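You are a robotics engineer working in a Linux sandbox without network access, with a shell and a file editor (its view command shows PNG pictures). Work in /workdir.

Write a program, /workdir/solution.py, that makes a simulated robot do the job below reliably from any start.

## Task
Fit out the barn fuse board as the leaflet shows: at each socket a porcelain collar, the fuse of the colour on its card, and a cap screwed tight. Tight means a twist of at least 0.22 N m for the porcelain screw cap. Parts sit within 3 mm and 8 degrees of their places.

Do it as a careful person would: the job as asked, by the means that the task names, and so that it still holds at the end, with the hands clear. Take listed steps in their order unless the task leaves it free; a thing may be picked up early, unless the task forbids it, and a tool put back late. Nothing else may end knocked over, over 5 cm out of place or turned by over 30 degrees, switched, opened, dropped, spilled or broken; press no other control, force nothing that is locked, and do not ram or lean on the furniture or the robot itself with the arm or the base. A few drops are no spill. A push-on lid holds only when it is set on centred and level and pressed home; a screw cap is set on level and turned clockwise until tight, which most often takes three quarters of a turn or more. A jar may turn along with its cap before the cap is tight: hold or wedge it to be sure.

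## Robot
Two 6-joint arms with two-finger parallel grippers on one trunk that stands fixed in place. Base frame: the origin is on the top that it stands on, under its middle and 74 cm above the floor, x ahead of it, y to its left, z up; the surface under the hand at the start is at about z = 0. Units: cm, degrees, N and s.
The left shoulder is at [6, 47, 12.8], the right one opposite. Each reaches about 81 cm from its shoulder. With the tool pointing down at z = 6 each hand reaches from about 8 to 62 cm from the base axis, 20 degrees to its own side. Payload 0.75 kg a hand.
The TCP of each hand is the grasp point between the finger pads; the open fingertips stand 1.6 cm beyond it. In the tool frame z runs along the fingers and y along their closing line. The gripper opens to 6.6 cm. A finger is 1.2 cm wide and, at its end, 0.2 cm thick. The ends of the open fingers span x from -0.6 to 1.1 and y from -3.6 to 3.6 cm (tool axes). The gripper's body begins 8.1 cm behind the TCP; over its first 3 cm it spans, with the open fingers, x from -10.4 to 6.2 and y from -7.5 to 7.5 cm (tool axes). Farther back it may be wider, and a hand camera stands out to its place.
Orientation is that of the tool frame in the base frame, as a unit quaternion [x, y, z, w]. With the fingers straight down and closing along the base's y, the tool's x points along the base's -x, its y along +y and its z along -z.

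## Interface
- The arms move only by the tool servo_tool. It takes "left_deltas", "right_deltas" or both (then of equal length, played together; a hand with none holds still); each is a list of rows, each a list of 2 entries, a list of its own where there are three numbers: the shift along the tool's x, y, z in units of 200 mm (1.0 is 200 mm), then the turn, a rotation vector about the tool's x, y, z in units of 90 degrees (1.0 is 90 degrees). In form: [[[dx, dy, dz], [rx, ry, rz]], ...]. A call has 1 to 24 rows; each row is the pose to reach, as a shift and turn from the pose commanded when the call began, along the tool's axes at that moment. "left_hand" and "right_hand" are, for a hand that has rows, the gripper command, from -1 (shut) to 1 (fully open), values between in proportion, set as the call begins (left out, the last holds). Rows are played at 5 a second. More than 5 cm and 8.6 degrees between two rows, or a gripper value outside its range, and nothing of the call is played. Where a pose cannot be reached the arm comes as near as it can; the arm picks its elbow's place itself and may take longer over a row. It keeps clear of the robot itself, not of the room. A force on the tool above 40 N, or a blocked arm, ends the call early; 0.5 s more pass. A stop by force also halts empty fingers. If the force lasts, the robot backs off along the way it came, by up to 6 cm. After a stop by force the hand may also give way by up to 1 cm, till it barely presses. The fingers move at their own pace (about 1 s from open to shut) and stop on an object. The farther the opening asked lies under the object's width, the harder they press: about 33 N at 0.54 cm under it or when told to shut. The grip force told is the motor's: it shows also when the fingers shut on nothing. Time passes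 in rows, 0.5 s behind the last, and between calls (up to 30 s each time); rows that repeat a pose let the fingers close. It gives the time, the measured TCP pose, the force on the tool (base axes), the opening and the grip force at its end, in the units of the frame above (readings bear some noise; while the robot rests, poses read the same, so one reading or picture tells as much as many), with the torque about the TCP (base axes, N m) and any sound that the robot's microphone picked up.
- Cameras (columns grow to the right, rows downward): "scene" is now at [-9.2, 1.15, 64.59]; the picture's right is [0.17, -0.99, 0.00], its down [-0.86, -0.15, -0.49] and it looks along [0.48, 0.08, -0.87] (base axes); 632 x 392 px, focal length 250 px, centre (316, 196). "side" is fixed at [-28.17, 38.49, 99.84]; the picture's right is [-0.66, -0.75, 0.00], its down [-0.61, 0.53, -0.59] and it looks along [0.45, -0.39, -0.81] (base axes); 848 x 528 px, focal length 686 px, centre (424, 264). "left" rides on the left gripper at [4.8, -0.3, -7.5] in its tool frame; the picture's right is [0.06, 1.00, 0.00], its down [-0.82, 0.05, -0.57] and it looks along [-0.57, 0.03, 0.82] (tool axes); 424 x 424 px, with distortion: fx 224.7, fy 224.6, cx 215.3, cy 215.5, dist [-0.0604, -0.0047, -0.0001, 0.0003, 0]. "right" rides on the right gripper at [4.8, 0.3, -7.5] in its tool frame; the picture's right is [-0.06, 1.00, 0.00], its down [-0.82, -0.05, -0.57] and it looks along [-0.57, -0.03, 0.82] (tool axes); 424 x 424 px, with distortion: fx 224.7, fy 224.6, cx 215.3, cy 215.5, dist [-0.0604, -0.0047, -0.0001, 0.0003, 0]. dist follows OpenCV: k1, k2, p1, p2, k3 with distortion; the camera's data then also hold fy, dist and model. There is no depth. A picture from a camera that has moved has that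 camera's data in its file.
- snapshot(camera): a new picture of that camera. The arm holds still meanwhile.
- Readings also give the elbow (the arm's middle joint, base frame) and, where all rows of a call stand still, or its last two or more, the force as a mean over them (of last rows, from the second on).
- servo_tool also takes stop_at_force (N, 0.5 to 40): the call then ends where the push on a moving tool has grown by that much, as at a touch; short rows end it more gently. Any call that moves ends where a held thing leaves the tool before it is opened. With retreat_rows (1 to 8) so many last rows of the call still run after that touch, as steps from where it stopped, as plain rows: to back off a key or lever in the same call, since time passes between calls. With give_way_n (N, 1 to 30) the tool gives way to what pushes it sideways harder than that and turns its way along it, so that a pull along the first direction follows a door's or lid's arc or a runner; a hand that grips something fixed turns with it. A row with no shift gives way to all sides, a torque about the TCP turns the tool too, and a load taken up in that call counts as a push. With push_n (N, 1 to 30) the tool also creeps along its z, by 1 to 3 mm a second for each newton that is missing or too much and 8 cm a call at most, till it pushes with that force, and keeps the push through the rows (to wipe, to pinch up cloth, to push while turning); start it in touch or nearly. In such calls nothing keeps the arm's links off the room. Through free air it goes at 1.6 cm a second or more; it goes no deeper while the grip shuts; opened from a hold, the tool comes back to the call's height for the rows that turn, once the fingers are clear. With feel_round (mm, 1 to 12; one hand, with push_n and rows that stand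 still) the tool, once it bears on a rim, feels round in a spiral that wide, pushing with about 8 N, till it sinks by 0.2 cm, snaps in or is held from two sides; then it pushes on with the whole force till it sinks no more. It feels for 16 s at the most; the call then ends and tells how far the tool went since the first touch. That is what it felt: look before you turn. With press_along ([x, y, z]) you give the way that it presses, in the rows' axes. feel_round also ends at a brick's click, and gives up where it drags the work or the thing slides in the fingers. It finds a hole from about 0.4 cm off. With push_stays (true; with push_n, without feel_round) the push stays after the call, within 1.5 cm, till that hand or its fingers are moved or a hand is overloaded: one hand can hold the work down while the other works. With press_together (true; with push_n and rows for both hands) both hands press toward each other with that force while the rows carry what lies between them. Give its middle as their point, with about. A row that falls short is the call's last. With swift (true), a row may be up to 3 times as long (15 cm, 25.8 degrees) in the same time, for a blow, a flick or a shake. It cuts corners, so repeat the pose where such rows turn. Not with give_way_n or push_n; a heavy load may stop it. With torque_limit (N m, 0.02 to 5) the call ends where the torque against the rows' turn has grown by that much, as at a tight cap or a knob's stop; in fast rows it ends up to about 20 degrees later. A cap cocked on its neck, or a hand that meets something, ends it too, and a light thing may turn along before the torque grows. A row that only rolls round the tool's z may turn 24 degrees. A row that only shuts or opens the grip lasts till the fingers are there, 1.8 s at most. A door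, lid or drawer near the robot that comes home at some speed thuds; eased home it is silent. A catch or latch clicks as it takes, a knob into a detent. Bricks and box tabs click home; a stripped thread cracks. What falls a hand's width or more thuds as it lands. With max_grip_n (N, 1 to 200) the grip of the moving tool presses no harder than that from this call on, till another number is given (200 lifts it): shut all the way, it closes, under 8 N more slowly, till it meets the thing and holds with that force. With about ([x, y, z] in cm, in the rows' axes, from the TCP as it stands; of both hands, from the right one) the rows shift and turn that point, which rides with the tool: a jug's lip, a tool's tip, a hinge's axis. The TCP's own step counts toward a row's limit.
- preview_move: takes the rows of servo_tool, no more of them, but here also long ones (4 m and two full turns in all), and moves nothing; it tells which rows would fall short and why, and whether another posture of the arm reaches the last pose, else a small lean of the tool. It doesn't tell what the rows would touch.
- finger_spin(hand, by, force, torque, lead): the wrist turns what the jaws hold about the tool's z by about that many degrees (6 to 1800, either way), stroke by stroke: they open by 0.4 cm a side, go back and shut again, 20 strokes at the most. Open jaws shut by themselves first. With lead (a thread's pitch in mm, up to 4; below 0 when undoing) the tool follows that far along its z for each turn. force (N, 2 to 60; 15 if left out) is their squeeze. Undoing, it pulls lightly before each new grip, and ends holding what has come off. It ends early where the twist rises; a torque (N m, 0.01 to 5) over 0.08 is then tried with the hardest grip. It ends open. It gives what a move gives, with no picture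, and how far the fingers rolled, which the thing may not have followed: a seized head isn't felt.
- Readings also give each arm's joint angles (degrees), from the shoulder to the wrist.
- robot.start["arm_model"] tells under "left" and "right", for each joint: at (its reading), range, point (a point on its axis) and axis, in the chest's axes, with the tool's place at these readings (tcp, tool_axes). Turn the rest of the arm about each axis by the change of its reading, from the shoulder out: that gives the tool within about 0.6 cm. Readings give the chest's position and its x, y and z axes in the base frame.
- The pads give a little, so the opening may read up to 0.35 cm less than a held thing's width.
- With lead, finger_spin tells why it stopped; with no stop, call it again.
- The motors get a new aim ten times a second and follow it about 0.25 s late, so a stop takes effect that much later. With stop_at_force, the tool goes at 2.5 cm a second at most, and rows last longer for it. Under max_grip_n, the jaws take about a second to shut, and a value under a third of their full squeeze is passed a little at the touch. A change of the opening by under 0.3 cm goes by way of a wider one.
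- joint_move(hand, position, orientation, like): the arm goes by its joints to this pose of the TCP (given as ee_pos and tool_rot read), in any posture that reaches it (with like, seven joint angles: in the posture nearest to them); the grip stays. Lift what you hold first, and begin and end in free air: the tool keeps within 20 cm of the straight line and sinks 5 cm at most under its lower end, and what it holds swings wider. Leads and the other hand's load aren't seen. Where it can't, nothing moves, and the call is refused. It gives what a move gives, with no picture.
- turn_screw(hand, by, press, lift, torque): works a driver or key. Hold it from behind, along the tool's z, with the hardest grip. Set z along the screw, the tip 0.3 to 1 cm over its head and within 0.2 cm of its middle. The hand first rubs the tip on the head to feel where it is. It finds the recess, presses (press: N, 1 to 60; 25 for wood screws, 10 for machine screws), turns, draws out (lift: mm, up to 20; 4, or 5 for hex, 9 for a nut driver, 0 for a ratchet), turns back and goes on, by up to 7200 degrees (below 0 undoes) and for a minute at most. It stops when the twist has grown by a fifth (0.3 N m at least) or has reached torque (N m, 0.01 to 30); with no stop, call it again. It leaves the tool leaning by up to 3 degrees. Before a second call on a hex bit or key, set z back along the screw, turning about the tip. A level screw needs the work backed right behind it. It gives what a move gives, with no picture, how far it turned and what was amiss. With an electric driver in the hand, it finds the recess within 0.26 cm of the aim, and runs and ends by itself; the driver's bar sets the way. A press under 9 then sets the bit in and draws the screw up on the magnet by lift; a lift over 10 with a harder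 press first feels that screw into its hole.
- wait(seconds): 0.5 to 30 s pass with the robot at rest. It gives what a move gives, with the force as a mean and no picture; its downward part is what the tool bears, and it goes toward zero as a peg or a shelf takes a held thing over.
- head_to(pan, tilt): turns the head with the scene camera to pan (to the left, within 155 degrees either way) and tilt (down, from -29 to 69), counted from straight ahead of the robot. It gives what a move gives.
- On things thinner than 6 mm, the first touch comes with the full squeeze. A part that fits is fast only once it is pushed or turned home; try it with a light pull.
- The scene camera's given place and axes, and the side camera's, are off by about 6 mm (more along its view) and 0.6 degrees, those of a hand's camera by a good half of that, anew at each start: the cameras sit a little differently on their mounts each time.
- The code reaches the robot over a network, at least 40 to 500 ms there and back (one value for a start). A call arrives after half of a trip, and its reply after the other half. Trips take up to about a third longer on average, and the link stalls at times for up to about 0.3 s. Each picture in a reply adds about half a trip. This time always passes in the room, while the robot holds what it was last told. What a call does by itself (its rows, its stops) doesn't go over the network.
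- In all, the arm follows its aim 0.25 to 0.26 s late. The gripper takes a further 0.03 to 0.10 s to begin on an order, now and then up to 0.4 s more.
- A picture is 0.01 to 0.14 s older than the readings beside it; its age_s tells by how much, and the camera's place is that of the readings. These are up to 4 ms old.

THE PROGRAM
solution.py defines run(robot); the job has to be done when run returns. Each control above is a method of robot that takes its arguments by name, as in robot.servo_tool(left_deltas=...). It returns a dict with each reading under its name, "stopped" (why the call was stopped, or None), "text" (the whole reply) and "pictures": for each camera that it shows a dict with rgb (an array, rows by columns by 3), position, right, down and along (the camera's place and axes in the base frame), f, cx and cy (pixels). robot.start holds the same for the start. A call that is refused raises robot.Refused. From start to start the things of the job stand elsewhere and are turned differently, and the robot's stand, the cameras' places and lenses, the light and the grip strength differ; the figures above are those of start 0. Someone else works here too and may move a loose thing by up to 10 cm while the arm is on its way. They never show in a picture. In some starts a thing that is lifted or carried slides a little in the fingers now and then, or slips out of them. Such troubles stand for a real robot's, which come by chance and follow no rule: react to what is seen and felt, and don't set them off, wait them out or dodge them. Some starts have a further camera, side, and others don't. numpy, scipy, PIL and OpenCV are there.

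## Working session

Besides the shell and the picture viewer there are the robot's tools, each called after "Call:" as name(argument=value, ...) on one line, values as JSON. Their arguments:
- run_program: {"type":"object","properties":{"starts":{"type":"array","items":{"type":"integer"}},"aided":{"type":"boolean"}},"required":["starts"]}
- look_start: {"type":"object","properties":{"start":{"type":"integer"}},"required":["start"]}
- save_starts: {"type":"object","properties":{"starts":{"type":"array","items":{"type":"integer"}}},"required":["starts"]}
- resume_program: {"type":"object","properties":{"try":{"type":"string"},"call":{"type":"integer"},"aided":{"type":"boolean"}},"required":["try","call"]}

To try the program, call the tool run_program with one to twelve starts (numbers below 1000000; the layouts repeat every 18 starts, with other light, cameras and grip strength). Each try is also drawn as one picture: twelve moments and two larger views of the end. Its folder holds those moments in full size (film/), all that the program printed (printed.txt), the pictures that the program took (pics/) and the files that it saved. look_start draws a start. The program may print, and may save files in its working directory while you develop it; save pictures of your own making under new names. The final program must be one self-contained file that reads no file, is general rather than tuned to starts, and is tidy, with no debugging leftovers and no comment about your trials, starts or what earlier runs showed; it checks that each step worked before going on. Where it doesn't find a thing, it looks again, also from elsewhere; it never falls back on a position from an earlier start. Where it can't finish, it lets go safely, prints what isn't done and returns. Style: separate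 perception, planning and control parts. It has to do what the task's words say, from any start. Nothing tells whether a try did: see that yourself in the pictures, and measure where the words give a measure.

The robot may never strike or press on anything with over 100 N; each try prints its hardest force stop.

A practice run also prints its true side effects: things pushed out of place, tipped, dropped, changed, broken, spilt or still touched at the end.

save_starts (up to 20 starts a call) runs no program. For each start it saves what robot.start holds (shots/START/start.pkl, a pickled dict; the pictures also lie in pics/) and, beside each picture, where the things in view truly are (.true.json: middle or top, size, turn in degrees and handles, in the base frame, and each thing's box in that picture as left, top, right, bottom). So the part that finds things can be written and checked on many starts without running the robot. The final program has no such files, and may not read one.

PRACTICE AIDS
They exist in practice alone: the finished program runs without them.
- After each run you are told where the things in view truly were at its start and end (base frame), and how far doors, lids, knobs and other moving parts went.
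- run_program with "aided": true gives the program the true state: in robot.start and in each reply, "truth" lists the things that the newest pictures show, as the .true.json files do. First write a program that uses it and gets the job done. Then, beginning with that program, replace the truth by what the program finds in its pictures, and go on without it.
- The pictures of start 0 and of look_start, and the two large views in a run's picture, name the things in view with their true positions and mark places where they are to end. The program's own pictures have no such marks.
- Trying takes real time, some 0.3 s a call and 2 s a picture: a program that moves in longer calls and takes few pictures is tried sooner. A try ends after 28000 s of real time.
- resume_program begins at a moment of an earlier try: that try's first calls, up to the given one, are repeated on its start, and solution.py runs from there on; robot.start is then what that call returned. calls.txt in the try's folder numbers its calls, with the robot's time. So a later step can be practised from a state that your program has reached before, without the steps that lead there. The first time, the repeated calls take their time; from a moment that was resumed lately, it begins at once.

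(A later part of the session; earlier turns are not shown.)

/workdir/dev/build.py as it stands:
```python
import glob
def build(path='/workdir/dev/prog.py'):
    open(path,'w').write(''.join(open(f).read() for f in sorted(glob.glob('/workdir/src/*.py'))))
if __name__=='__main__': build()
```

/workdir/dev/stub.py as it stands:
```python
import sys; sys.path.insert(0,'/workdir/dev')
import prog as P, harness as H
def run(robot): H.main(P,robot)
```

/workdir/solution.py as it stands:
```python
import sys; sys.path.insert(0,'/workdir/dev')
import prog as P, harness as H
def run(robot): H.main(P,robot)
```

```bash
cd /workdir && cat src/c_perception.py
```

```text
# ---------------------------------------------------- perception: edge models

# An edge model holds points, their tangents, and the step in red, green and blue that the picture
# takes to the right of each tangent. Outlines run anticlockwise, so that step is the one outward.
Edges = namedtuple("Edges", "points tangents steps")
BRIGHTER = np.array([0.58, 0.58, 0.58])
OFF_BRASS = np.array([0.15, 0.45, 0.88])
ONTO_BRASS = np.array([0.81, 0.56, 0.15])
OFF_WOOD = np.array([-0.4, 0.9, 0.1])
OFF_COLOUR = {"green": np.array([0.85, -0.55, 0.1]), "blue": np.array([0.55, 0.3, -0.75]),
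              "red": np.array([-0.55, 0.8, 0.1]), "yellow": np.array([-0.5, -0.1, 0.85]), None: BRIGHTER}


def part_lines(kind, colour):
    """A part's arcs (the half that shows, height, radius, step) and its flank (from, to, radius, step)."""
    if kind == "collar":
        return ([("far", 1.1, 2.344, -BRIGHTER), ("near", -0.05, 2.295, -BRIGHTER),
                 ("near", 1.06, 1.728, BRIGHTER), ("far", 0.8, 1.696, BRIGHTER)], (0.2, 0.9, 2.345, -BRIGHTER))
    if kind == "cap":
        return ([("far", 3.485, 1.752, -BRIGHTER), ("near", 1.39, 1.77, -BRIGHTER), ("all", 3.5, 0.479, BRIGHTER)],
                (1.6, 3.2, 1.76, -BRIGHTER))
    off_band = OFF_COLOUR[colour]
    return ([("near", 4.18, 1.09, -off_band), ("near", 1.4, 1.085, off_band), ("all", 4.84, 0.431, off_band),
             ("near", 0.97, 1.1, -BRIGHTER)], (1.6, 4.0, 1.11, off_band))


def joined(pieces):
    return Edges(*(np.concatenate(column) for column in zip(*pieces)))


def line(start, end, count, step, inset=0.12):
    start, end = np.array(start, float), np.array(end, float)
    along = np.linspace(inset, 1 - inset, count)[:, None]
    return Edges(start + (end - start) * along, np.tile(unit(end - start), (count, 1)), np.tile(step, (count, 1)))


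def arc(centre, radius, angles, step):
    outward = np.stack([np.cos(angles), np.sin(angles), 0 * angles], 1)
    return Edges(centre + radius * outward, np.cross(UP, outward), np.tile(step, (len(angles), 1)))


def rectangle(x0, x1, y0, y1, z, spacing, step):
    """The four sides, whose outward directions are -y, +x, +y and -x."""
    corners = np.array([(x0, y0, z), (x1, y0, z), (x1, y1, z), (x0, y1, z)])
    return [line(a, b, max(3, int(np.linalg.norm(b - a) / spacing)), step)
            for a, b in zip(corners, np.roll(corners, -1, 0))]


def faces(side, eye, by=0.0):
    return np.cross(side.tangents[0], UP) @ (eye - side.points[0]) > by


def visible_angles(half, eye, radius):
    """Angles round a circle about the z axis: its near or far half as seen from the eye, or all."""
    towards = np.arctan2(eye[1], eye[0])
    near = np.arccos(min(1, radius / max(np.hypot(eye[0], eye[1]), 1e-6)))
    if half == "near":
        return towards + np.linspace(-0.88, 0.88, int(13 * near)) * near
    if half == "far":
        return towards + np.pi + np.linspace(-0.95, 0.95, 24) * (np.pi - near)
    if half == "flanks":
        return towards + np.array([near, -near] if near else [])
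    return np.arange(16) * np.pi / 8


def part_edges(kind, colour, eye):
    arcs, flank = part_lines(kind, colour)
    pieces = [arc(UP * z, radius, visible_angles(half, eye, radius), step * np.sign(eye[2] - z))
              for half, z, radius, step in arcs]
    low, high, radius, step = flank
    count = int(2 + (high - low) * 4 * np.sin(angle_between(eye - UP * high, UP)))
    for angle, (z0, z1) in zip(visible_angles("flanks", eye, radius), ((low, high), (high, low))):
        x, y = radius * np.cos(angle), radius * np.sin(angle)
        pieces.append(line((x, y, z0), (x, y, z1), count, step, 0))
    return joined(pieces)


def board_edges(eye, colours, bare, spacing=0.45):
    """Cards and socket bases, and the brass necks of the sockets that are still bare."""
    pieces = []
    for socket, (y, card) in enumerate(zip(SOCKET_Y, CARD_Y)):
        for middle, half, step in ((card, CARD_HALF, -BRIGHTER),
                                   (card + PATCH_Y, PATCH_HALF, OFF_COLOUR[colours[socket]])):
            pieces += rectangle(CARD_X - half[0], CARD_X + half[0], middle - half[1], middle + half[1],
                                PLATE_TOP, spacing, step)
        for side in rectangle(*BASE_X, y - BASE_HALF_Y, y + BASE_HALF_Y, BASE_TOP, spacing, -BRIGHTER):
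            if not faces(side, eye, -0.5):
                pieces.append(side)
        if socket in bare:
            for half, z, radius, step in (("far", NECK_TOP, NECK_RADIUS, OFF_BRASS),
                                          ("near", BASE_TOP, NECK_RADIUS, OFF_BRASS),
                                          ("near", NECK_TOP, NECK_BORE, ONTO_BRASS)):
                pieces.append(arc((0, y, z), radius, visible_angles(half, eye - (0, y, 0), radius + 0.5), step))
    return joined(pieces)


def leaflet_edges():
    slope, half = rot_y(LEAFLET_LEAN) @ UP * LEAFLET_LENGTH * 0.7, np.array([0, LEAFLET_WIDTH / 2, 0])
    return joined([line(half, -half, 24, -BRIGHTER, 0.03), line(-half, slope - half, 12, -BRIGHTER, 0.03),
                   line(slope + half, half, 12, -BRIGHTER, 0.03)])


def block_edges(eye):
    x, y = BLOCK_HALF
    low, high = (rectangle(-x, x, -y, y, z, 0.7, OFF_WOOD) for z in (0, BLOCK_TOP))
    return joined([foot if faces(foot, eye) else top for foot, top in zip(low, high)])


# One finger's outline as its hand's camera sees it, in the tool frame with the gripper shut.
FINGER_OUTLINE = [((-0.162, -0.009, 1.519), (-2.507, 0.647, -5), 24, 0.06),
                  ((0.845, -0.009, 1.522), (-0.162, -0.009, 1.519), 5, 0.25),
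                  ((1.623, 1.988, -2.5), (0.845, 0.111, 1.522), 20, 0.06)]


def finger_edges(opening):
    pieces, out, mirror = [], np.array([0, opening / 2, 0]), np.array([1, -1, 1])
    for start, end, count, inset in FINGER_OUTLINE:
        pieces.append(line(start + out, end + out, count, BRIGHTER, inset))
        pieces.append(line((end + out) * mirror, (start + out) * mirror, count, BRIGHTER, inset))
    return joined(pieces)


# ------------------------------------------------ perception: fitting to pictures

Fit = namedtuple("Fit", "place support count information")
FITTED_SUPPORT = {"collar": 0.62, "fuse": 0.52, "cap": 0.65}    # from which a part counts as seen on its socket


def camera_pose(picture):
    axes = np.stack([picture["right"], picture["down"], picture["along"]], 1)
    left, _, right = np.linalg.svd(axes)
    return pose(picture["position"], left @ right)


class View:
    """A picture and the pose of the camera that took it."""

    def __init__(self, picture, place):
        self.image = picture["rgb"].astype(np.float32)
        self.focal = np.array([picture["f"], picture.get("fy", picture["f"])])
        self.centre = np.array([picture["cx"], picture["cy"]]) - 0.5
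        self.distortion = np.array(picture.get("dist", np.zeros(5)))
        self.place = place
        self.clear = np.zeros(self.image.shape[:2], np.uint8)
        self.clear[4:-4, 4:-4] = 1

    @property
    def eye(self):
        return self.place[:3, 3]

    def project(self, points):
        local = (points - self.eye) @ self.place[:3, :3]
        flat = np.clip(local[..., :2] / np.maximum(local[..., 2:], 1e-3), -4, 4)
        squared = np.minimum((flat ** 2).sum(-1, keepdims=True), 3.0)
        k1, k2 = self.distortion[:2]
        return flat * (1 + k1 * squared + k2 * squared ** 2) * self.focal + self.centre

    def cells(self, pixels):
        height, width = self.clear.shape
        rounded = np.rint(pixels).astype(int)
        return np.clip(rounded[..., 1], 0, height - 1), np.clip(rounded[..., 0], 0, width - 1)

    def shows(self, points):
        return self.clear[self.cells(self.project(points))] > 0

    def mask_out(self, points, margin=3):
        """Ignore the part of the picture that these points span."""
        hull = cv2.convexHull(np.rint(self.project(points)).astype(np.int32))
        cv2.fillConvexPoly(self.clear, hull, 0)
        cv2.polylines(self.clear, [hull], True, 0, 2 * margin)

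    def hidden(self, points, solids):
        """Which points lie behind one of the solids."""
        rays = points[:, None] + unit(self.eye - points)[:, None] * (0.3 * 1.16 ** np.arange(24))[:, None]
        before = np.linalg.norm(rays - points[:, None], axis=2) < np.linalg.norm(self.eye - points, axis=1)[:, None]
        return ((distance_to(solids, rays) < -0.03) & before).any(1)

    def sample(self, pixels):
        flat = pixels.reshape(-1, pixels.shape[-2], 2).astype(np.float32)
        values = cv2.remap(self.image, flat[..., 0], flat[..., 1], cv2.INTER_LINEAR, borderMode=cv2.BORDER_REPLICATE)
        return values.reshape(*pixels.shape[:-1], 3)

    def outline(self, points, tangents):
        """Pixels of edge points, and the edges' normals there."""
        pixels = self.project(points)
        along = unit(self.project(points + 0.01 * tangents) - pixels)
        return pixels, np.stack([-along[..., 1], along[..., 0]], -1)

    def colour_at(self, points):
        """The name of the colour that most of these points show, or None."""
        hue, saturation, _ = cv2.cvtColor(self.sample(self.project(points)[None]) / 255, cv2.COLOR_RGB2HSV)[0].T
        votes = {name: np.sum((np.abs(wrapped((hue - value) * DEG)) < 26 * DEG) * (saturation > 0.35) * saturation ** 2)
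                 for name, value in HUES.items()}
        best = max(votes, key=votes.get)
        return best if votes[best] > 0.05 * len(points) else None


def sweep(view, edges, places, blur):
    """How well, from -1 to 1, the picture agrees with the edge model at each of many poses."""
    smooth = cv2.GaussianBlur(view.image, (0, 0), blur)
    slopes = np.stack(np.gradient(smooth, axis=(0, 1))[::-1], 2) * blur
    scores = []
    for chunk in np.array_split(places, 1 + len(places) * len(edges.points) // 100000):
        turns = chunk[:, :3, :3].transpose(0, 2, 1)
        pixels, normals = view.outline(edges.points @ turns + chunk[:, None, :3, 3], edges.tangents @ turns)
        cells = view.cells(pixels)
        slope = np.einsum("knac,nc,kna->kn", slopes[cells], edges.steps, normals)
        seen = view.clear[cells]
        scores.append((seen * slope / (np.abs(slope) + 10)).sum(1) / np.maximum(seen.sum(1), 0.5 * seen.shape[1]))
    return np.concatenate(scores)


def nearest_edges(view, pixels, normals, steps, reach):
    """Offset along each normal of the strongest nearby edge, and its strength."""
    offsets = np.arange(-reach - 1.5, reach + 1.51, 0.5)
    probes = pixels[:, None] + offsets[:, None] * normals[:, None]
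    sideways = (normals[:, ::-1] * [1, -1])[:, None]
    profile = np.einsum("nkc,nc->nk", sum(view.sample(probes + k * sideways) for k in (-1, 0, 1)) / 3, steps)
    slope = profile[:, 2:] - profile[:, :-2]
    before, here, after, offsets = slope[:, :-2], slope[:, 1:-1], slope[:, 2:], offsets[2:-2]
    peaks = np.where((here >= after) & (here > before), here, 0)
    best = np.arange(len(pixels)), (peaks * np.exp(-0.5 * (offsets / reach) ** 2)).argmax(1)
    bend = np.minimum(before[best] - 2 * here[best] + after[best], -1e-6)
    return offsets[best[1]] + np.clip(0.25 * (before[best] - after[best]) / bend, -0.5, 0.5), peaks[best]


def fit_edges(view, edges_for, start, pivot, doubt, expected=None, solids=(), reaches=(5, 3, 2, 2)):
    """Refine a pose so that its edge model lies on the picture's edges.

    The pose is drawn towards the expected one; doubt is the covariance of the step about the pivot.
    """
    expected = start if expected is None else expected
    place, prior = start, np.linalg.inv(doubt)
    for reach in reaches:
        edges = edges_for(carry(inverse(place), view.eye))
        points = carry(place, edges.points)
        seen = view.shows(points)
        seen[seen] = ~view.hidden(points[seen], solids)
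        if seen.sum() < 12:
            return Fit(place, 0.0, 0, np.zeros((6, 6)))
        pixels, normals = view.outline(points[seen], edges.tangents[seen] @ place[:3, :3].T)
        offsets, strength = nearest_edges(view, pixels, normals, edges.steps[seen], reach)
        targets = pixels + offsets[:, None] * normals
        for _ in range(3):
            points = carry(place, edges.points[seen])
            pixels = view.project(points)
            miss = ((targets - pixels) * normals).sum(1)
            slide = np.stack([((view.project(points + 1e-3 * axis) - pixels) * normals).sum(1) * 1e3
                              for axis in np.eye(3)], 1)
            jacobian = np.hstack([slide, np.cross(points - pivot, slide)])
            weights = np.clip(strength / 8 - 0.5, 0, 1) / (1 + (3 * miss / reach) ** 2) * min(1, 40 / len(miss)) / 0.25
            information = jacobian.T @ (weights[:, None] * jacobian)
            pull = jacobian.T @ (weights * miss) + prior @ step_between(place, expected, pivot)
            place = nudged(place, np.linalg.solve(information + prior, pull), pivot)
    good = (np.abs(miss) < 1.2) & (strength > 7)
    return Fit(place, good.mean(), int(good.sum()), information)


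def doubt_of(shift, turn, axes=np.eye(3)):
    """Covariance of a step, from standard deviations along and about the given axes."""
    frame = np.kron(np.eye(2), axes)
    return frame @ np.diag(np.r_[np.ones(3) * shift, np.ones(3) * turn] ** 2) @ frame.T


def poses_on_bench(spots):
    """Upright poses for rows of x, y and heading."""
    places = np.tile(np.eye(4), (len(spots), 1, 1))
    places[:, :3, :3] = Rotation.from_rotvec(spots[:, 2:] * UP).as_matrix()
    places[:, :2, 3] = spots[:, :2]
    return places


def best_on_bench(view, edges, middle, reach, step, blur):
    """The best of a grid of upright poses about middle (x, y, heading), and its score."""
    spots = middle + grid(*(span(r, s) for r, s in zip(reach, step)))
    scores = sweep(view, edges, poses_on_bench(spots), blur)
    return spots[scores.argmax()], scores.max()


def find_fixture(view, edges, middle, reach):
    """Pose and score of a large thing on the bench, searched coarsely and then finely."""
    spot, _ = best_on_bench(view, edges, middle, reach, (0.8, 0.8, 4 * DEG), 2.0)
    spot, score = best_on_bench(view, edges, spot, (1, 1, 4 * DEG), (0.2, 0.2, DEG), 1.0)
    return poses_on_bench(spot[None])[0], score


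def card_colours(view, board):
    patch = grid(span(0.6, 0.3), span(0.4, 0.4), [0])
    return [view.colour_at(carry(board, patch + (CARD_X, y + PATCH_Y, PLATE_TOP))) for y in CARD_Y]


def fuse_colour(view, place):
    eye = carry(inverse(place), view.eye)
    facing = np.arctan2(eye[1], eye[0]) + span(0.6, 0.3)
    points = [arc(UP * z, RADIUS["fuse"], facing, BRIGHTER).points for z in (2.0, 2.7, 3.4)]
    points.append(grid(span(0.15, 0.15), span(0.15, 0.15), [HEIGHT["fuse"]]))
    return view.colour_at(carry(place, np.concatenate(points)))


def standing_parts(view, kind, colour, spots, solids, blur, most):
    """The best fits of an upright part near the given spots (x, y), as (score, fit), best first."""
    towards = view.eye[:2] - spots
    places = poses_on_bench(np.c_[spots, np.arctan2(towards[:, 1], towards[:, 0])])
    slants = np.rint(np.arctan2(np.linalg.norm(towards, axis=1), view.eye[2]) / (8 * DEG))
    scores, found = np.zeros(len(spots)), []
    for slant in np.unique(slants):
        eye = view.eye[2] * np.array([np.tan(max(slant, 1) * 8 * DEG), 0, 1])
        scores[slants == slant] = sweep(view, part_edges(kind, colour, eye), places[slants == slant], blur)
    while len(found) < most and scores.max(initial=0) > 0.12:
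        start = places[scores.argmax()]
        fit = fit_edges(view, lambda eye: part_edges(kind, colour, eye), start, start[:3, 3],
                        doubt_of((1, 1, 0.12), 0.4 * DEG), solids=solids, reaches=(2 * blur + 1, 2, 2))
        found.append((scores.max() * fit.support, fit))
        scores[np.linalg.norm(spots - start[:2, 3], axis=1) < 2.0] = 0
    return sorted(found, key=lambda entry: -entry[0])


def fit_part(view, part, pivot, doubt, steps, solids=()):
    """Fit a part about its expected pose; if that gives little support, from the best of the steps away from it."""
    def edges_for(eye):
        return part_edges(part.kind, part.colour, eye)

    fit = fit_edges(view, edges_for, part.place, pivot, doubt, solids=solids, reaches=(7, 4, 3, 2, 2))
    if fit.support < 0.7:
        places = np.array([nudged(part.place, step, pivot) for step in steps])
        start = places[sweep(view, edges_for(carry(inverse(part.place), view.eye)), places, 2.5).argmax()]
        other = fit_edges(view, edges_for, start, pivot, doubt, solids=solids, reaches=(7, 4, 3, 2, 2))
        fit = other if other.support > fit.support + 0.05 else fit
    seen = fit.support > 0.5 and fit.count >= 25 and (not part.colour or fuse_colour(view, fit.place) == part.colour)
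    return spun_like(fit.place, part.place) if seen else None


def fit_on_socket(view, part, socket, heights, solids):
    """The pose of a part that sits on the socket's axis at about one of the heights, or None."""
    fits = [fit_edges(view, lambda eye: part_edges(part.kind, part.colour, eye), socket @ pose(UP * height),
                      carry(socket, UP * (height + 0.8 * HEIGHT[part.kind])), doubt_of((0.12, 0.12, 0.15), DEG),
                      solids=solids, reaches=(4, 3, 2, 2)) for height in heights]
    fit = max(fits, key=lambda fit: fit.support)
    return fit.place if fit.support > FITTED_SUPPORT[part.kind] and fit.count >= 22 else None


def finger_fit(picture, mount, opening):
    """The tool's pose as its own camera sees the fingers; the camera is put at its stated mount."""
    view, edges = View(picture, mount), finger_edges(opening)
    places = np.array([pose(offset) for offset in grid(*[span(0.9, 0.15)] * 3)])
    start = places[sweep(view, edges, places, 2.5).argmax()]
    return fit_edges(view, lambda eye: edges, start, view.eye, doubt_of(1.0, 0.3 * DEG), pose(), reaches=(6, 4, 3, 2))


def mask_hand(view, tool, opening):
    """Ignore what the fingers and their carriages cover."""
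    for sign in (1, -1):
        for piece in ([(0.9, 0, 1.55), (-0.2, 0, 1.55), (-2.5, 0.6, -5), (1.7, 2.1, -2.5), (0, 4, -5)],
                      [(1.7, 0.4, -2.7), (1.7, 6, -2.7), (-2.5, 0.6, -5), (-2.5, 8, -5), (-4, 0.6, -8), (0, 6, -7)]):
            view.mask_out(carry(tool, (np.array(piece) + (0, opening / 2, 0)) * (1, sign, 1)))


def mask_part(view, part, margin=3):
    angles = np.arange(24) * np.pi / 12
    rims = [arc(UP * z, RADIUS[part.kind], angles, BRIGHTER).points for z in (0, HEIGHT[part.kind])]
    view.mask_out(carry(part.place, np.concatenate(rims)), margin)


# ------------------------------------------------- perception: what is on the bench

# The score from which a part in a wide view counts as found.
SURE_SCORE = {"cap": 0.55, "collar": 0.45, "green": 0.1, "blue": 0.18, "red": 0.38, "yellow": 0.45}


class Bench:
    """All that is known of the things on the bench."""

    def __init__(self, board, colours, leaflet, block):
        self.board, self.colours, self.leaflet, self.block = board, colours, leaflet, block
        self.loose = []
        self.fitted = [{} for _ in SOCKETS]
        self.tight = set()

    def socket(self, index, height=0.0):
        return self.board @ pose((0, SOCKET_Y[index], height))

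    def bare(self):
        return [index for index in SOCKETS if not self.fitted[index]]

    def sort_for(self, kind, socket):
        return self.colours[socket] if kind == "fuse" else kind

    def wanted(self):
        return Counter(self.sort_for(kind, socket) for socket in SOCKETS for kind in KINDS
                       if kind not in self.fitted[socket])

    def fixed_solids(self, but_part=None, but_socket=None):
        sockets = [index for index in SOCKETS if index != but_socket]
        solids = robot_solids() + board_solids(self.board, sockets)
        solids += [part.solid() for index in sockets for part in self.fitted[index].values() if part is not but_part]
        if self.leaflet is not None:
            solids.append(leaflet_solid(self.leaflet))
        if self.block is not None:
            solids.append(block_solid(self.block))
        return solids

    def solids(self, but_part=None, but_socket=None):
        return self.fixed_solids(but_part, but_socket) + [part.solid() for part in self.loose if part is not but_part]


def find_board(view):
    """The board's pose and its cards' colours in a picture of the whole bench, or None."""
    middle = np.array([35.0, 0, 0])
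    board, score = find_fixture(view, board_edges(view.eye - middle, [None] * 4, (), 1.3), middle, (22, 20, 32 * DEG))
    colours = card_colours(view, board)
    return (board, colours) if score > 0.4 and None not in colours else None


def align_on_board(view, bench):
    """Shift a wide view's camera so that it sees the board where it is known to be."""
    middle = np.r_[bench.board[:2, 3], np.arctan2(bench.board[1, 0], bench.board[0, 0])]
    edges = board_edges(carry(inverse(bench.board), view.eye), bench.colours, (), 1.3)
    board, score = find_fixture(view, edges, middle, (4, 4, 0))
    if score > 0.35:
        view.place = bench.board @ inverse(board) @ view.place


def find_leaflet(view, board):
    foot, score = find_fixture(view, leaflet_edges(), board[:3, 3] * (1, 1, 0) + (22, 0, 0), (18, 26, 32 * DEG))
    return foot if score > 0.45 else None


def find_block(view, board):
    middle = board[:3, 3] * (1, 1, 0) + (-13, 8, 0)
    place, score = find_fixture(view, block_edges(view.eye - middle), middle, (12, 22, 32 * DEG))
    return place if score > 0.3 else None


def small_features(view, channel):
    """What stands out of a picture's channel in patches no wider than a fuse."""
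    size = int(3.5 * view.focal[0] / (view.eye[2] - 4)) | 1
    smooth = cv2.GaussianBlur(channel, (0, 0), size / 25)
    return cv2.morphologyEx(smooth, cv2.MORPH_TOPHAT, np.ones((size, size), np.uint8)) * view.clear


def fuse_scores(view, colour, places):
    """How much each pose looks like a fuse of this colour, by its white top and its coloured band and dot."""
    hue, saturation, value = cv2.split(cv2.cvtColor(view.image / 255, cv2.COLOR_RGB2HSV))
    likeness = np.clip(2 - np.abs(wrapped((hue - HUES[colour]) * DEG)) / (18 * DEG), 0, 1)
    tint = np.minimum(small_features(view, likeness * saturation ** 2 * np.minimum(value / 0.15, 1)) / 0.45, 1)
    white = np.minimum(small_features(view, np.log(view.image.min(2) + 40)) / 0.6, 1)
    around = arc(0, 1, np.arange(12) * np.pi / 6, UP).points
    band = np.concatenate([around * RADIUS["fuse"] + UP * z for z in (1.7, 2.6, 3.5)])
    likely = np.max([tint[view.cells(view.project(places[:, :3, 3] + places[:, :3, 2] * z))] for z in (3, 5)], 0) > 0.1
    turns, feet = places[likely, :3, :3].transpose(0, 2, 1), places[likely, None, :3, 3]

    def share(channel, points, normals):
        points = points @ turns + feet
        weights = np.maximum((unit(view.eye - points) * (normals @ turns)).sum(-1), 0)
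        return (weights * channel[view.cells(view.project(points))]).sum(1), weights.sum(1) + 1e-6

    coloured = np.add(share(tint, band, np.tile(around, (3, 1))), share(tint, [UP * HEIGHT["fuse"]], [1.5 * UP]))
    top = share(white, around * 0.85 + UP * 4.7, unit(around + 2 * UP))
    scores = np.zeros(len(places))
    scores[likely] = coloured[0] / coloured[1] * top[0] / top[1]
    return scores


def in_front_of(view, top, solids):
    """Whether the line of sight through a part's top goes on into a solid, which may pass for the part."""
    beyond = top + unit(top - view.eye) * np.arange(0, 6, 0.4)[:, None]
    return bool((distance_to(solids, beyond[beyond[:, 2] > PLATE_TOP + 0.7]) < 0).any())


def against_bench(view, part, board):
    """Whether the part is seen with the bench behind it, and not the room."""
    top = part.middle + UP * HEIGHT[part.kind] / 2
    x, y, _ = carry(inverse(board), view.eye + (top - view.eye) * view.eye[2] / (view.eye[2] - top[2]))
    return x < BENCH_BACK - 2 and abs(y) < BENCH_HALF_WIDTH - 2


def find_loose_parts(view, bench):
    """What may be parts on the bench in a wide view, as (sureness, part); from a sureness of 1 a part is taken as found."""
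    solids, found = bench.fixed_solids(), []
    spots = grid(np.arange(-14, 72, 0.35), span(64, 0.35))
    spots = spots[view.shows(np.c_[spots, np.full(len(spots), 2.0)])]
    spots = spots[distance_to(solids, np.c_[spots, np.ones(len(spots))]) > 0.3]
    for kind in ("cap", "collar"):
        for score, fit in standing_parts(view, kind, None, spots, solids, 1.0, 8):
            top = carry(fit.place, UP * HEIGHT[kind])
            if not view.hidden(top[None], solids)[0] and not in_front_of(view, top, solids):
                found.append((score / SURE_SCORE[kind], Part(kind, fit.place)))
                if score > SURE_SCORE[kind]:
                    spots = spots[np.linalg.norm(spots - fit.place[:2, 3], axis=1) > RADIUS[kind] + 0.5]
    for y in CARD_Y:
        view.mask_out(carry(bench.board, grid((-1.3, 1.3), (-1, 1), [0]) + (CARD_X, y + PATCH_Y, PLATE_TOP)), 1)
    places = poses_on_bench(np.c_[spots, np.zeros(len(spots))])
    for colour in HUES:
        scores = fuse_scores(view, colour, places)
        for _ in range(3 if len(spots) else 0):
            fuse = Part("fuse", places[scores.argmax()], colour)
            if not view.hidden(carry(fuse.place, [UP * 4.5]), solids)[0]:
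                found.append((scores.max() / SURE_SCORE[colour], fuse))
            scores[np.linalg.norm(spots - fuse.place[:2, 3], axis=1) < 4] = 0
    return [(sureness * (1 if against_bench(view, part, bench.board) else 0.4), part) for sureness, part in found]


def surest_parts(found, wanted):
    """The parts to believe in among sightings, and whether all that are wanted were found for sure."""
    parts, lacking, sure = [], Counter(wanted), True
    for sureness, part in sorted(found, key=lambda entry: -entry[0]):
        apart = all(np.linalg.norm((part.middle - other.middle)[:2]) > 0.8 * (RADIUS[part.kind] + RADIUS[other.kind]) + 0.4
                    for other in parts)
        if apart and sureness > (0.5 if lacking[part.sort] > 0 else 1.4 if part.kind != "fuse" else 3.0):
            parts.append(part)
            sure &= sureness >= 1
            lacking[part.sort] -= 1
    return parts, sure and not +lacking
```

```bash
cd /workdir && cat src/d_calibration.py src/e_planning.py; cat dev/ed.py dev/stats.py
```

```text
# --------------------------------------------------------------- calibration

class Calibration:
    """Learns from the hand cameras how far each arm is off its readings, and where the board is.

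    The state is the board's x, y and heading, then for each arm six joint offsets, the sag of two
    wrist joints, and the step from the tool's stated pose on its camera to the true one.
    """

    ARM_DOUBT = np.r_[np.array([2, 1.5, 1.5, 4, 2, 4, 0.4, 0.4]) * DEG, [0.4] * 3, [0.3 * DEG] * 3]
    ARM_GUESS = np.r_[np.zeros(6), -0.35 * DEG, -0.25 * DEG, np.zeros(6)]
    UNMODELLED = doubt_of(0.05, 0.2 * DEG)

    def __init__(self, mounts):
        self.mounts = mounts
        self.guess = np.r_[np.zeros(3), self.ARM_GUESS, self.ARM_GUESS]
        self.doubt = np.r_[2.0, 2.0, 3 * DEG, self.ARM_DOUBT, self.ARM_DOUBT]
        self.state = self.guess.copy()
        self.sightings = []

    def expect_board(self, board):
        self.guess[:3] = self.state[:3] = *board[:2, 3], np.arctan2(board[1, 0], board[0, 0])

    def indices(self, side):
        return 3 + len(self.ARM_GUESS) * SIDES.index(side) + np.arange(len(self.ARM_GUESS))

    def arm_state(self, side, state):
        return (self.state if state is None else state)[self.indices(side)]

    def board(self, state=None):
        x, y, heading = (self.state if state is None else state)[:3]
        return pose((x, y, 0), rot_z(heading))

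    def offsets(self, side, q, state=None):
        own, links = self.arm_state(side, state), chain(side, q)
        lever = links.axes[3:5] @ np.cross(UP, links.tool[:3, 2])
        return own[:6] + np.r_[0, 0, 0, own[6:8] * lever, 0]

    def tool(self, side, q, state=None):
        return chain(side, q + self.offsets(side, q, state)).tool

    def joints(self, side, tool):
        """The readings at which the tool truly has this pose, or None if it is out of reach."""
        q = joints_for(side, tool)
        if q is None:
            return None
        q = q - self.offsets(side, q)
        return q if np.all(q > JOINT_LOW) and np.all(q < JOINT_HIGH) else None

    def mount(self, side, state=None):
        stated = self.mounts[side]
        return inverse(nudged(pose(), self.arm_state(side, state)[8:], stated[:3, 3])) @ stated

    def camera(self, side, q, state=None):
        return self.tool(side, q, state) @ self.mount(side, state)

    def saw_fingers(self, side, fit):
        step = step_between(pose(), fit.place, self.mounts[side][:3, 3])
        noise = np.linalg.inv(fit.information + np.eye(6)) + doubt_of(0.03, 0.3 * DEG)
        self.add(side, lambda state: self.arm_state(side, state)[8:] - step, noise)

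    def saw_board(self, side, q, view, fit, pivot):
        seen = inverse(view.place) @ fit.place
        in_board = carry(inverse(fit.place), pivot)

        def miss(state):
            board = self.board(state)
            return step_between(board, self.camera(side, q, state) @ seen, carry(board, in_board))

        self.add(side, miss, np.linalg.inv(fit.information + np.eye(6)) + self.UNMODELLED)

    def add(self, side, miss, noise):
        self.sightings.append({"miss": miss, "weight": np.linalg.inv(noise), "columns": np.r_[:3, self.indices(side)]})
        early = len(self.sightings) <= 30
        for _ in range(2):
            for sighting in self.sightings if early else self.sightings[-1:]:
                self.linearise(sighting)
            self.solve()

    def linearise(self, sighting):
        value = sighting["miss"](self.state)
        slope = np.zeros((len(value), len(self.state)))
        for column in sighting["columns"]:
            slope[:, column] = (sighting["miss"](self.state + 1e-5 * np.eye(len(self.state))[column]) - value) * 1e5
        sighting.update(slope=slope, constant=value - slope @ self.state)

    def solve(self):
        for robust in (False, True, True):
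            information, pull = np.diag(self.doubt ** -2.0), self.guess * self.doubt ** -2.0
            for sighting in self.sightings:
                slope, constant, weight = sighting["slope"], sighting["constant"], sighting["weight"]
                if robust:
                    miss = constant + slope @ self.state
                    weight = weight / (1 + miss @ weight @ miss / 25)
                information += slope.T @ weight @ slope
                pull -= slope.T @ weight @ constant
            self.state = np.linalg.solve(information, pull)


# ------------------------------------------------------------------ planning

TIP = 1.6                                                   # fingertips beyond the TCP
TIP_HEIGHT = {"collar": 0.2, "fuse": 3.4, "cap": 1.85}      # how far down a part the fingertips reach
GRIP_TOP = {"collar": 1.1, "fuse": 4.6, "cap": 3.5}
OPENING = {"collar": 6.6, "fuse": 4.4, "cap": 5.5}          # on the way to a part
PITCHES = np.array([0, 12, 22, 30, 37]) * DEG
HEADINGS = np.arange(-11, 13) * 15 * DEG
LEANS = [pose(turn=rot_y(lean * DEG)) for lean in (0, 1.5, -1.5, 3, -3, 4.5, -4.5)]    # of a part on its way in

Stance = namedtuple("Stance", "cost side tool")
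Screwing = namedtuple("Screwing", "side axis first last")


def grip_on(kind, pitch):
    """The tool's pose in the frame of the part that it holds."""
    half = (GRIP_TOP[kind] - TIP_HEIGHT[kind]) / 2
    turn = pointing_down(0, pitch)
    pad = np.array([0.0 if kind == "cap" else 0.2, 0, TIP - half])
    height = TIP_HEIGHT[kind] + half * np.cos(pitch) + 0.6 * abs(np.sin(pitch))
    return pose(UP * height - turn @ pad, turn)


def hover_rise(kind):
    """How far above its grip the hand looks at a part."""
    return HEIGHT[kind] - TIP_HEIGHT[kind] + 1.8


class Planner:
    def __init__(self, bench, calibration):
        self.bench, self.calibration = bench, calibration

    def clearance(self, side, path, opening, solids, held=None):
        """For each row of joint readings, the smallest gap between the arm and the solids or the bench."""
        balls = hand_balls(opening)
        if held is not None:
            balls = np.vstack([balls, part_balls(held)])
        above_bench = np.r_[balls[:, 2] < 0, np.ones(3, bool)] if held is None else True
        centres = []
        for q in path:
            links = chain(side, q + self.calibration.offsets(side, q))
            forearm = links.wrist + np.outer((0.25, 0.5, 0.75), links.elbow - links.wrist)
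            centres.append(np.vstack([carry(links.tool, balls[:, :3]), forearm]))
        centres, radii = np.array(centres), np.r_[balls[:, 3], 4, 4, 4]
        gaps = np.minimum(distance_to(solids, centres), np.where(above_bench, centres[..., 2], 1e3))
        return (gaps - radii).min(1)

    def stances(self, side, tools, rise, opening, solids, facing=None):
        """Those of the tool poses that the arm can come down to from rise above, cheapest first."""
        found = []
        for tool in tools:
            path = [self.calibration.joints(side, shifted(tool, UP * z)) for z in (0, rise / 2, rise)]
            if all(q is not None for q in path) and np.abs(path[0] - path[-1]).max() < 45 * DEG:
                found.append((tool, path))
        if not found:
            return []
        gaps = self.clearance(side, [q for _, path in found for q in path], opening, solids).reshape(-1, 3).min(1)
        stances = []
        for (tool, path), gap in zip(found, gaps):
            q = path[-1] / DEG
            cost = 2 * max(0, 1.8 - gap) ** 2 + 0.2 * max(0, 38 - q[2]) + 0.05 * max(0, 30 - q[4])
            cost += (q[3] / 70) ** 2 + (q[5] / 130) ** 4 + 0.05 * max(0, q[2] - 145)
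            if facing is not None:
                cost += 0.6 * (angle_between(tool[:3, 1], facing) / (60 * DEG)) ** 2
            if gap > 0.25:
                stances.append(Stance(cost, side, tool))
        return sorted(stances, key=lambda stance: stance.cost)

    def pick_stances(self, side, part, pitch):
        tools = [pose(part.place[:3, 3], rot_z(heading)) @ grip_on(part.kind, pitch) for heading in HEADINGS]
        return self.stances(side, tools, hover_rise(part.kind), OPENING[part.kind], self.bench.solids(but_part=part))

    def socket_stances(self, side, kind, grip, socket):
        seat = self.bench.socket(socket, SEAT[kind] + 0.2)
        tools = [seat @ pose(turn=rot_z(heading)) @ grip for heading in HEADINGS]
        rise = max(RIM[kind] - SEAT[kind] + 1.0, hover_rise(kind) - 1.0)
        return self.stances(side, tools, rise, 2 * RADIUS[kind] + 1.2, self.bench.solids(but_socket=socket),
                            self.bench.board[:3, 1])

    def spot_stances(self, side, part, grip, spot):
        tools = [pose((*spot, 0), rot_z(heading)) @ grip for heading in HEADINGS]
        return self.stances(side, tools, hover_rise(part.kind), OPENING[part.kind], self.bench.solids(but_part=part))

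    def best_pick(self, part, onward):
        """The cheapest way to pick the part for which onward(side, grip) gives a stance to put it down in."""
        best = None
        for pitch in PITCHES:
            base = (pitch / (16 * DEG)) ** 2
            for side in SIDES:
                if best is None or base < best.cost:
                    picks = self.pick_stances(side, part, pitch)
                    places = onward(side, grip_on(part.kind, pitch)) if picks else []
                    if places and (best is None or base + picks[0].cost + places[0].cost < best.cost):
                        best = Stance(base + picks[0].cost + places[0].cost, side, picks[0].tool)
        return best

    def pick_for_socket(self, part, socket):
        return self.best_pick(part, lambda side, grip: self.socket_stances(side, part.kind, grip, socket))

    def pick_for_spot(self, part, spot):
        return self.best_pick(part, lambda side, grip: self.spot_stances(side, part, grip, spot))

    def facing(self, side, held, socket):
        """The upright orientation in which the held part is best brought to the socket, or None."""
        for lean in LEANS:
            for stance in self.socket_stances(side, held.kind, lean @ inverse(held.place), socket):
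                return stance.tool @ held.place @ inverse(lean)
        return None

    def tool_for(self, side, held, place):
        """The tool's pose that puts the held part at the place, leaning it if the arm falls short."""
        tools = [place @ lean @ inverse(held.place) for lean in LEANS]
        return next((tool for tool in tools if self.calibration.joints(side, tool) is not None), tools[0])

    def screwing(self, socket):
        """The arm, its tool's axis on the cap, and the wrist angles between which it has room to turn."""
        cap, solids = self.bench.socket(socket, SEAT["cap"]), self.bench.solids(but_socket=socket)
        sides = sorted(SIDES, key=lambda side: np.linalg.norm(cap[:2, 3] - SHOULDER[side][:2]))
        for lean, side in itertools.product(np.arange(0, 8, 1.5) * DEG, sides):
            x, y, _ = cap[:3, 3] - SHOULDER[side]
            tool = pose(carry(cap, grip_on("cap", 0)[:3, 3]), pointing_down(np.arctan2(y, x), lean))
            path = [self.calibration.joints(side, shifted(tool, UP * z)) for z in (-1.2, 0, hover_rise("cap"))]
            if all(q is not None for q in path):
                rolls = span(165 * DEG, 15 * DEG)
                gaps = self.clearance(side, [np.r_[path[0][:5], roll] for roll in rolls], OPENING["cap"], solids)
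                runs = [list(run) for clear, run in itertools.groupby(zip(rolls, gaps > 0.2), lambda x: x[1]) if clear]
                longest = max(runs, key=len, default=[])
                if len(longest) > 4:
                    return Screwing(side, tool[:3, 2], longest[0][0], longest[-1][0])
        raise Setback("neither hand can turn the cap")

    def on_cap(self, plan, cap, rise):
        """Joint readings with the wrist's axis through the cap, at the start of a stroke."""
        turn = turn_onto(-UP, plan.axis) @ pointing_down()
        tool = pose(cap.middle + UP * (grip_on("cap", 0)[2, 3] - HEIGHT["cap"] / 2 + rise), turn)
        q = joints_for(plan.side, tool)
        if q is None:
            raise Setback(f"the {plan.side} arm cannot reach the cap")
        return np.r_[(q - self.calibration.offsets(plan.side, q))[:5], plan.first]

    def free_spots(self, part, cost):
        """Spots on the bench with room for the part and the fingers, cheapest first and well apart."""
        spots = grid(np.arange(6, 56, 1.5), span(40, 1.5))
        room = distance_to(self.bench.solids(but_part=part), np.c_[spots, np.ones(len(spots))])
        costs = np.where(room > RADIUS[part.kind] + 1.8, cost(spots) + 2 * np.maximum(0, 7 - room), np.inf)
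        while np.isfinite(costs.min()):
            spot = spots[costs.argmin()]
            costs[np.linalg.norm(spots - spot, axis=1) < 4] = np.inf
            yield spot

    def relay(self, part, socket):
        """A pick and a spot on the bench from which the part can be taken on to the socket."""
        def stretch(spots):
            return np.max([np.linalg.norm(spots - SHOULDER[side][:2], axis=1) for side in SIDES], 0)

        best, standing = None, part.place
        for spot in itertools.islice(self.free_spots(part, stretch), 4):
            first = self.pick_for_spot(part, spot)
            part.place = pose((*spot, 0))
            second = first and self.pick_for_socket(part, socket)
            part.place = standing
            if second and (best is None or first.cost + second.cost < best[0].cost):
                best = first._replace(cost=first.cost + second.cost), spot
        return best

    def drawn_in(self, side, tool):
        """Joint readings for the pose, drawn in towards the shoulder as far as that needs, or None."""
        inward = unit((SHOULDER[side] - tool[:3, 3]) * (1, 1, 0))
        tries = (self.calibration.joints(side, shifted(tool, inward * draw)) for draw in range(12))
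        return next((q for q in tries if q is not None), None)

    def raised(self, side, q, height):
        tool = self.calibration.tool(side, q)
        high = self.drawn_in(side, shifted(tool, UP * (height - tool[2, 3]))) if height > tool[2, 3] else None
        return q if high is None else high

    def route(self, side, start, goal, opening, held=None):
        """Joint waypoints from start to goal over all that is in the way."""
        solids = self.bench.solids()
        end_gaps = self.clearance(side, [start, goal], opening, solids, held)
        ends = np.array([self.calibration.tool(side, q)[:3, 3] for q in (start, goal)])
        far = np.linalg.norm(ends[0, :2] - ends[1, :2]) > 4
        lowest = (HEIGHT["fuse"] + (6.5 if held else 3.5)) * far
        heights = [lowest] + [max(lowest, *ends[:, 2]) + rise for rise in (0, 2, 4, 7, 11, 16)]
        best = None
        for fold, height in itertools.product((0, 15 * DEG, 35 * DEG), heights):
            way = [start, self.raised(side, start, height), self.raised(side, goal, height), goal]
            if fold:
                way.insert(2, (way[1] + way[2]) / 2 + np.array([0, -1, 0.8, 0, 0.2, 0]) * fold)
            path = spaced_out(side, way, 1.0, 5 * DEG)
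            tools = np.array([chain(side, q).tool[:3, 3] for q in path])
            wanted = np.min([gap + 0.35 * np.linalg.norm(tools - end, axis=1) - 0.3
                             for gap, end in zip(end_gaps, tools[[0, -1]])] + [np.full(len(path), 2.2)], 0)
            spare = (self.clearance(side, path, opening, solids, held) - wanted).min()
            if spare > 0:
                return way[1:]
            if best is None or spare > best[0]:
                best = spare, way[1:]
        if best[0] < -1.2:
            raise Setback("no clear way for the arm")
        return best[1]


def part_balls(part):
    """Balls that cover a part's rims."""
    angles = np.arange(8) * np.pi / 4
    rims = [arc(UP * z, RADIUS[part.kind] - 0.4, angles, UP).points for z in (0.4, HEIGHT[part.kind] - 0.4)]
    return np.c_[carry(part.place, np.concatenate(rims)), np.full(16, 0.45)]


def spaced_out(side, waypoints, stride, turn):
    """Joint rows along the waypoints, from the first on, at most stride and turn apart."""
    rows = [waypoints[0]]
    for start, end in zip(waypoints, waypoints[1:]):
        if start is end:
            continue
        fractions = np.linspace(0, 1, 7)
        tools = [chain(side, start + (end - start) * fraction).tool for fraction in fractions]
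        steps = np.array([step_between(a, b, a[:3, 3]) for a, b in zip(tools, tools[1:])])
        effort = max(np.linalg.norm(steps[:, :3], axis=1).max() * 6 / stride,
                     np.linalg.norm(steps[:, 3:], axis=1).max() * 6 / turn, np.abs(end - start).max() / (1.5 * turn))
        count = max(1, int(np.ceil(effort)))
        rows += [start + (end - start) * k / count for k in range(1, count + 1)]
    return rows
C='/workdir/src/c_perception.py';G='/workdir/src/g_job.py';F='/workdir/src/f_control.py';PL='/workdir/src/e_planning.py';SH='/workdir/src/b_shapes.py';GE='/workdir/src/a_geometry.py';H='/workdir/dev/harness.py'
def sub(path,a,b):
    s=open(path).read(); assert s.count(a)==1,(path,s.count(a),a); open(path,'w').write(s.replace(a,b))
def between(path,a,b,new):
    s=open(path).read(); assert s.count(a)==1,(path,a);i=s.index(a);j=s.index(b,i+1) if b else len(s);open(path,'w').write(s[:i]+new+s[j:])
import sys,re,glob,numpy as np
np.set_printoptions(precision=2,suppress=True,linewidth=200)
def nums(s): return [float(x) for x in re.findall(r'-?\d+\.?\d*(?:e-?\d+)?',s)]
for f in sorted(glob.glob(f'/workdir/runs/{sys.argv[1]}_*/log.txt')):
    L=open(f).read().split('\n');out=[];cur=None;slides=[];tw=[]
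    for i,l in enumerate(L):
        if 'STEP pick' in l: first=None
        if 'STEP insert' in l: cur=dict(n0=int(nums(l)[0]),pi=[],fit=[])
        if 'SEE_HELD' in l:
            m=re.search(r'SEE_HELD ([a-z ]+) \[(.*?)\] \[(.*?)\]',l);v=np.array(nums(m[2])+nums(m[3]));name=m[1]
            if first is None: first=v
            d=v-first
            if np.abs(d[:3]).max()>.25 or np.abs(d[3:]).max()>3.5: slides.append((l.split(']')[0],name,d));first=v
        if cur and 'PRESS_IN' in l:
            k=0
            while ' move ' in L[i-1-k]: k+=1
            cur['pi'].append('T' if 'True' in l else 'F');cur['n1']=int(nums(l)[0])
        if cur and 'SEE_FITTED' in l:
            cur['fit'].append('y' if 'True' in l else 'n')
            if len(cur['fit'])==2 or 'STEP' in L[i+1]:
                out.append(f"{name.split()[-1][:3]}{abs(first[3]):.0f}:{cur['n1']-cur['n0']}{''.join(cur['pi'])}{''.join(cur['fit'])}");cur=None
        if 'TURN_CAP True' in l: tw.append(nums(l)[-1])
    print(f.split('/')[-2],*out,'tw',tw)
    for s in slides: print('    slide',*s)
    for l in L:
        if 'SETBACK' in l or ('REPLY' in l and 'torque grew' not in l): print('   ',l[:170])
```

```bash
cd /workdir && python dev/build.py && cp dev/stub.py solution.py && ls runs | tail -8
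```

```text
013_start22
013_start23
013_start24
013_start25
014_start19
014_start24
014_start25
014_start34
```

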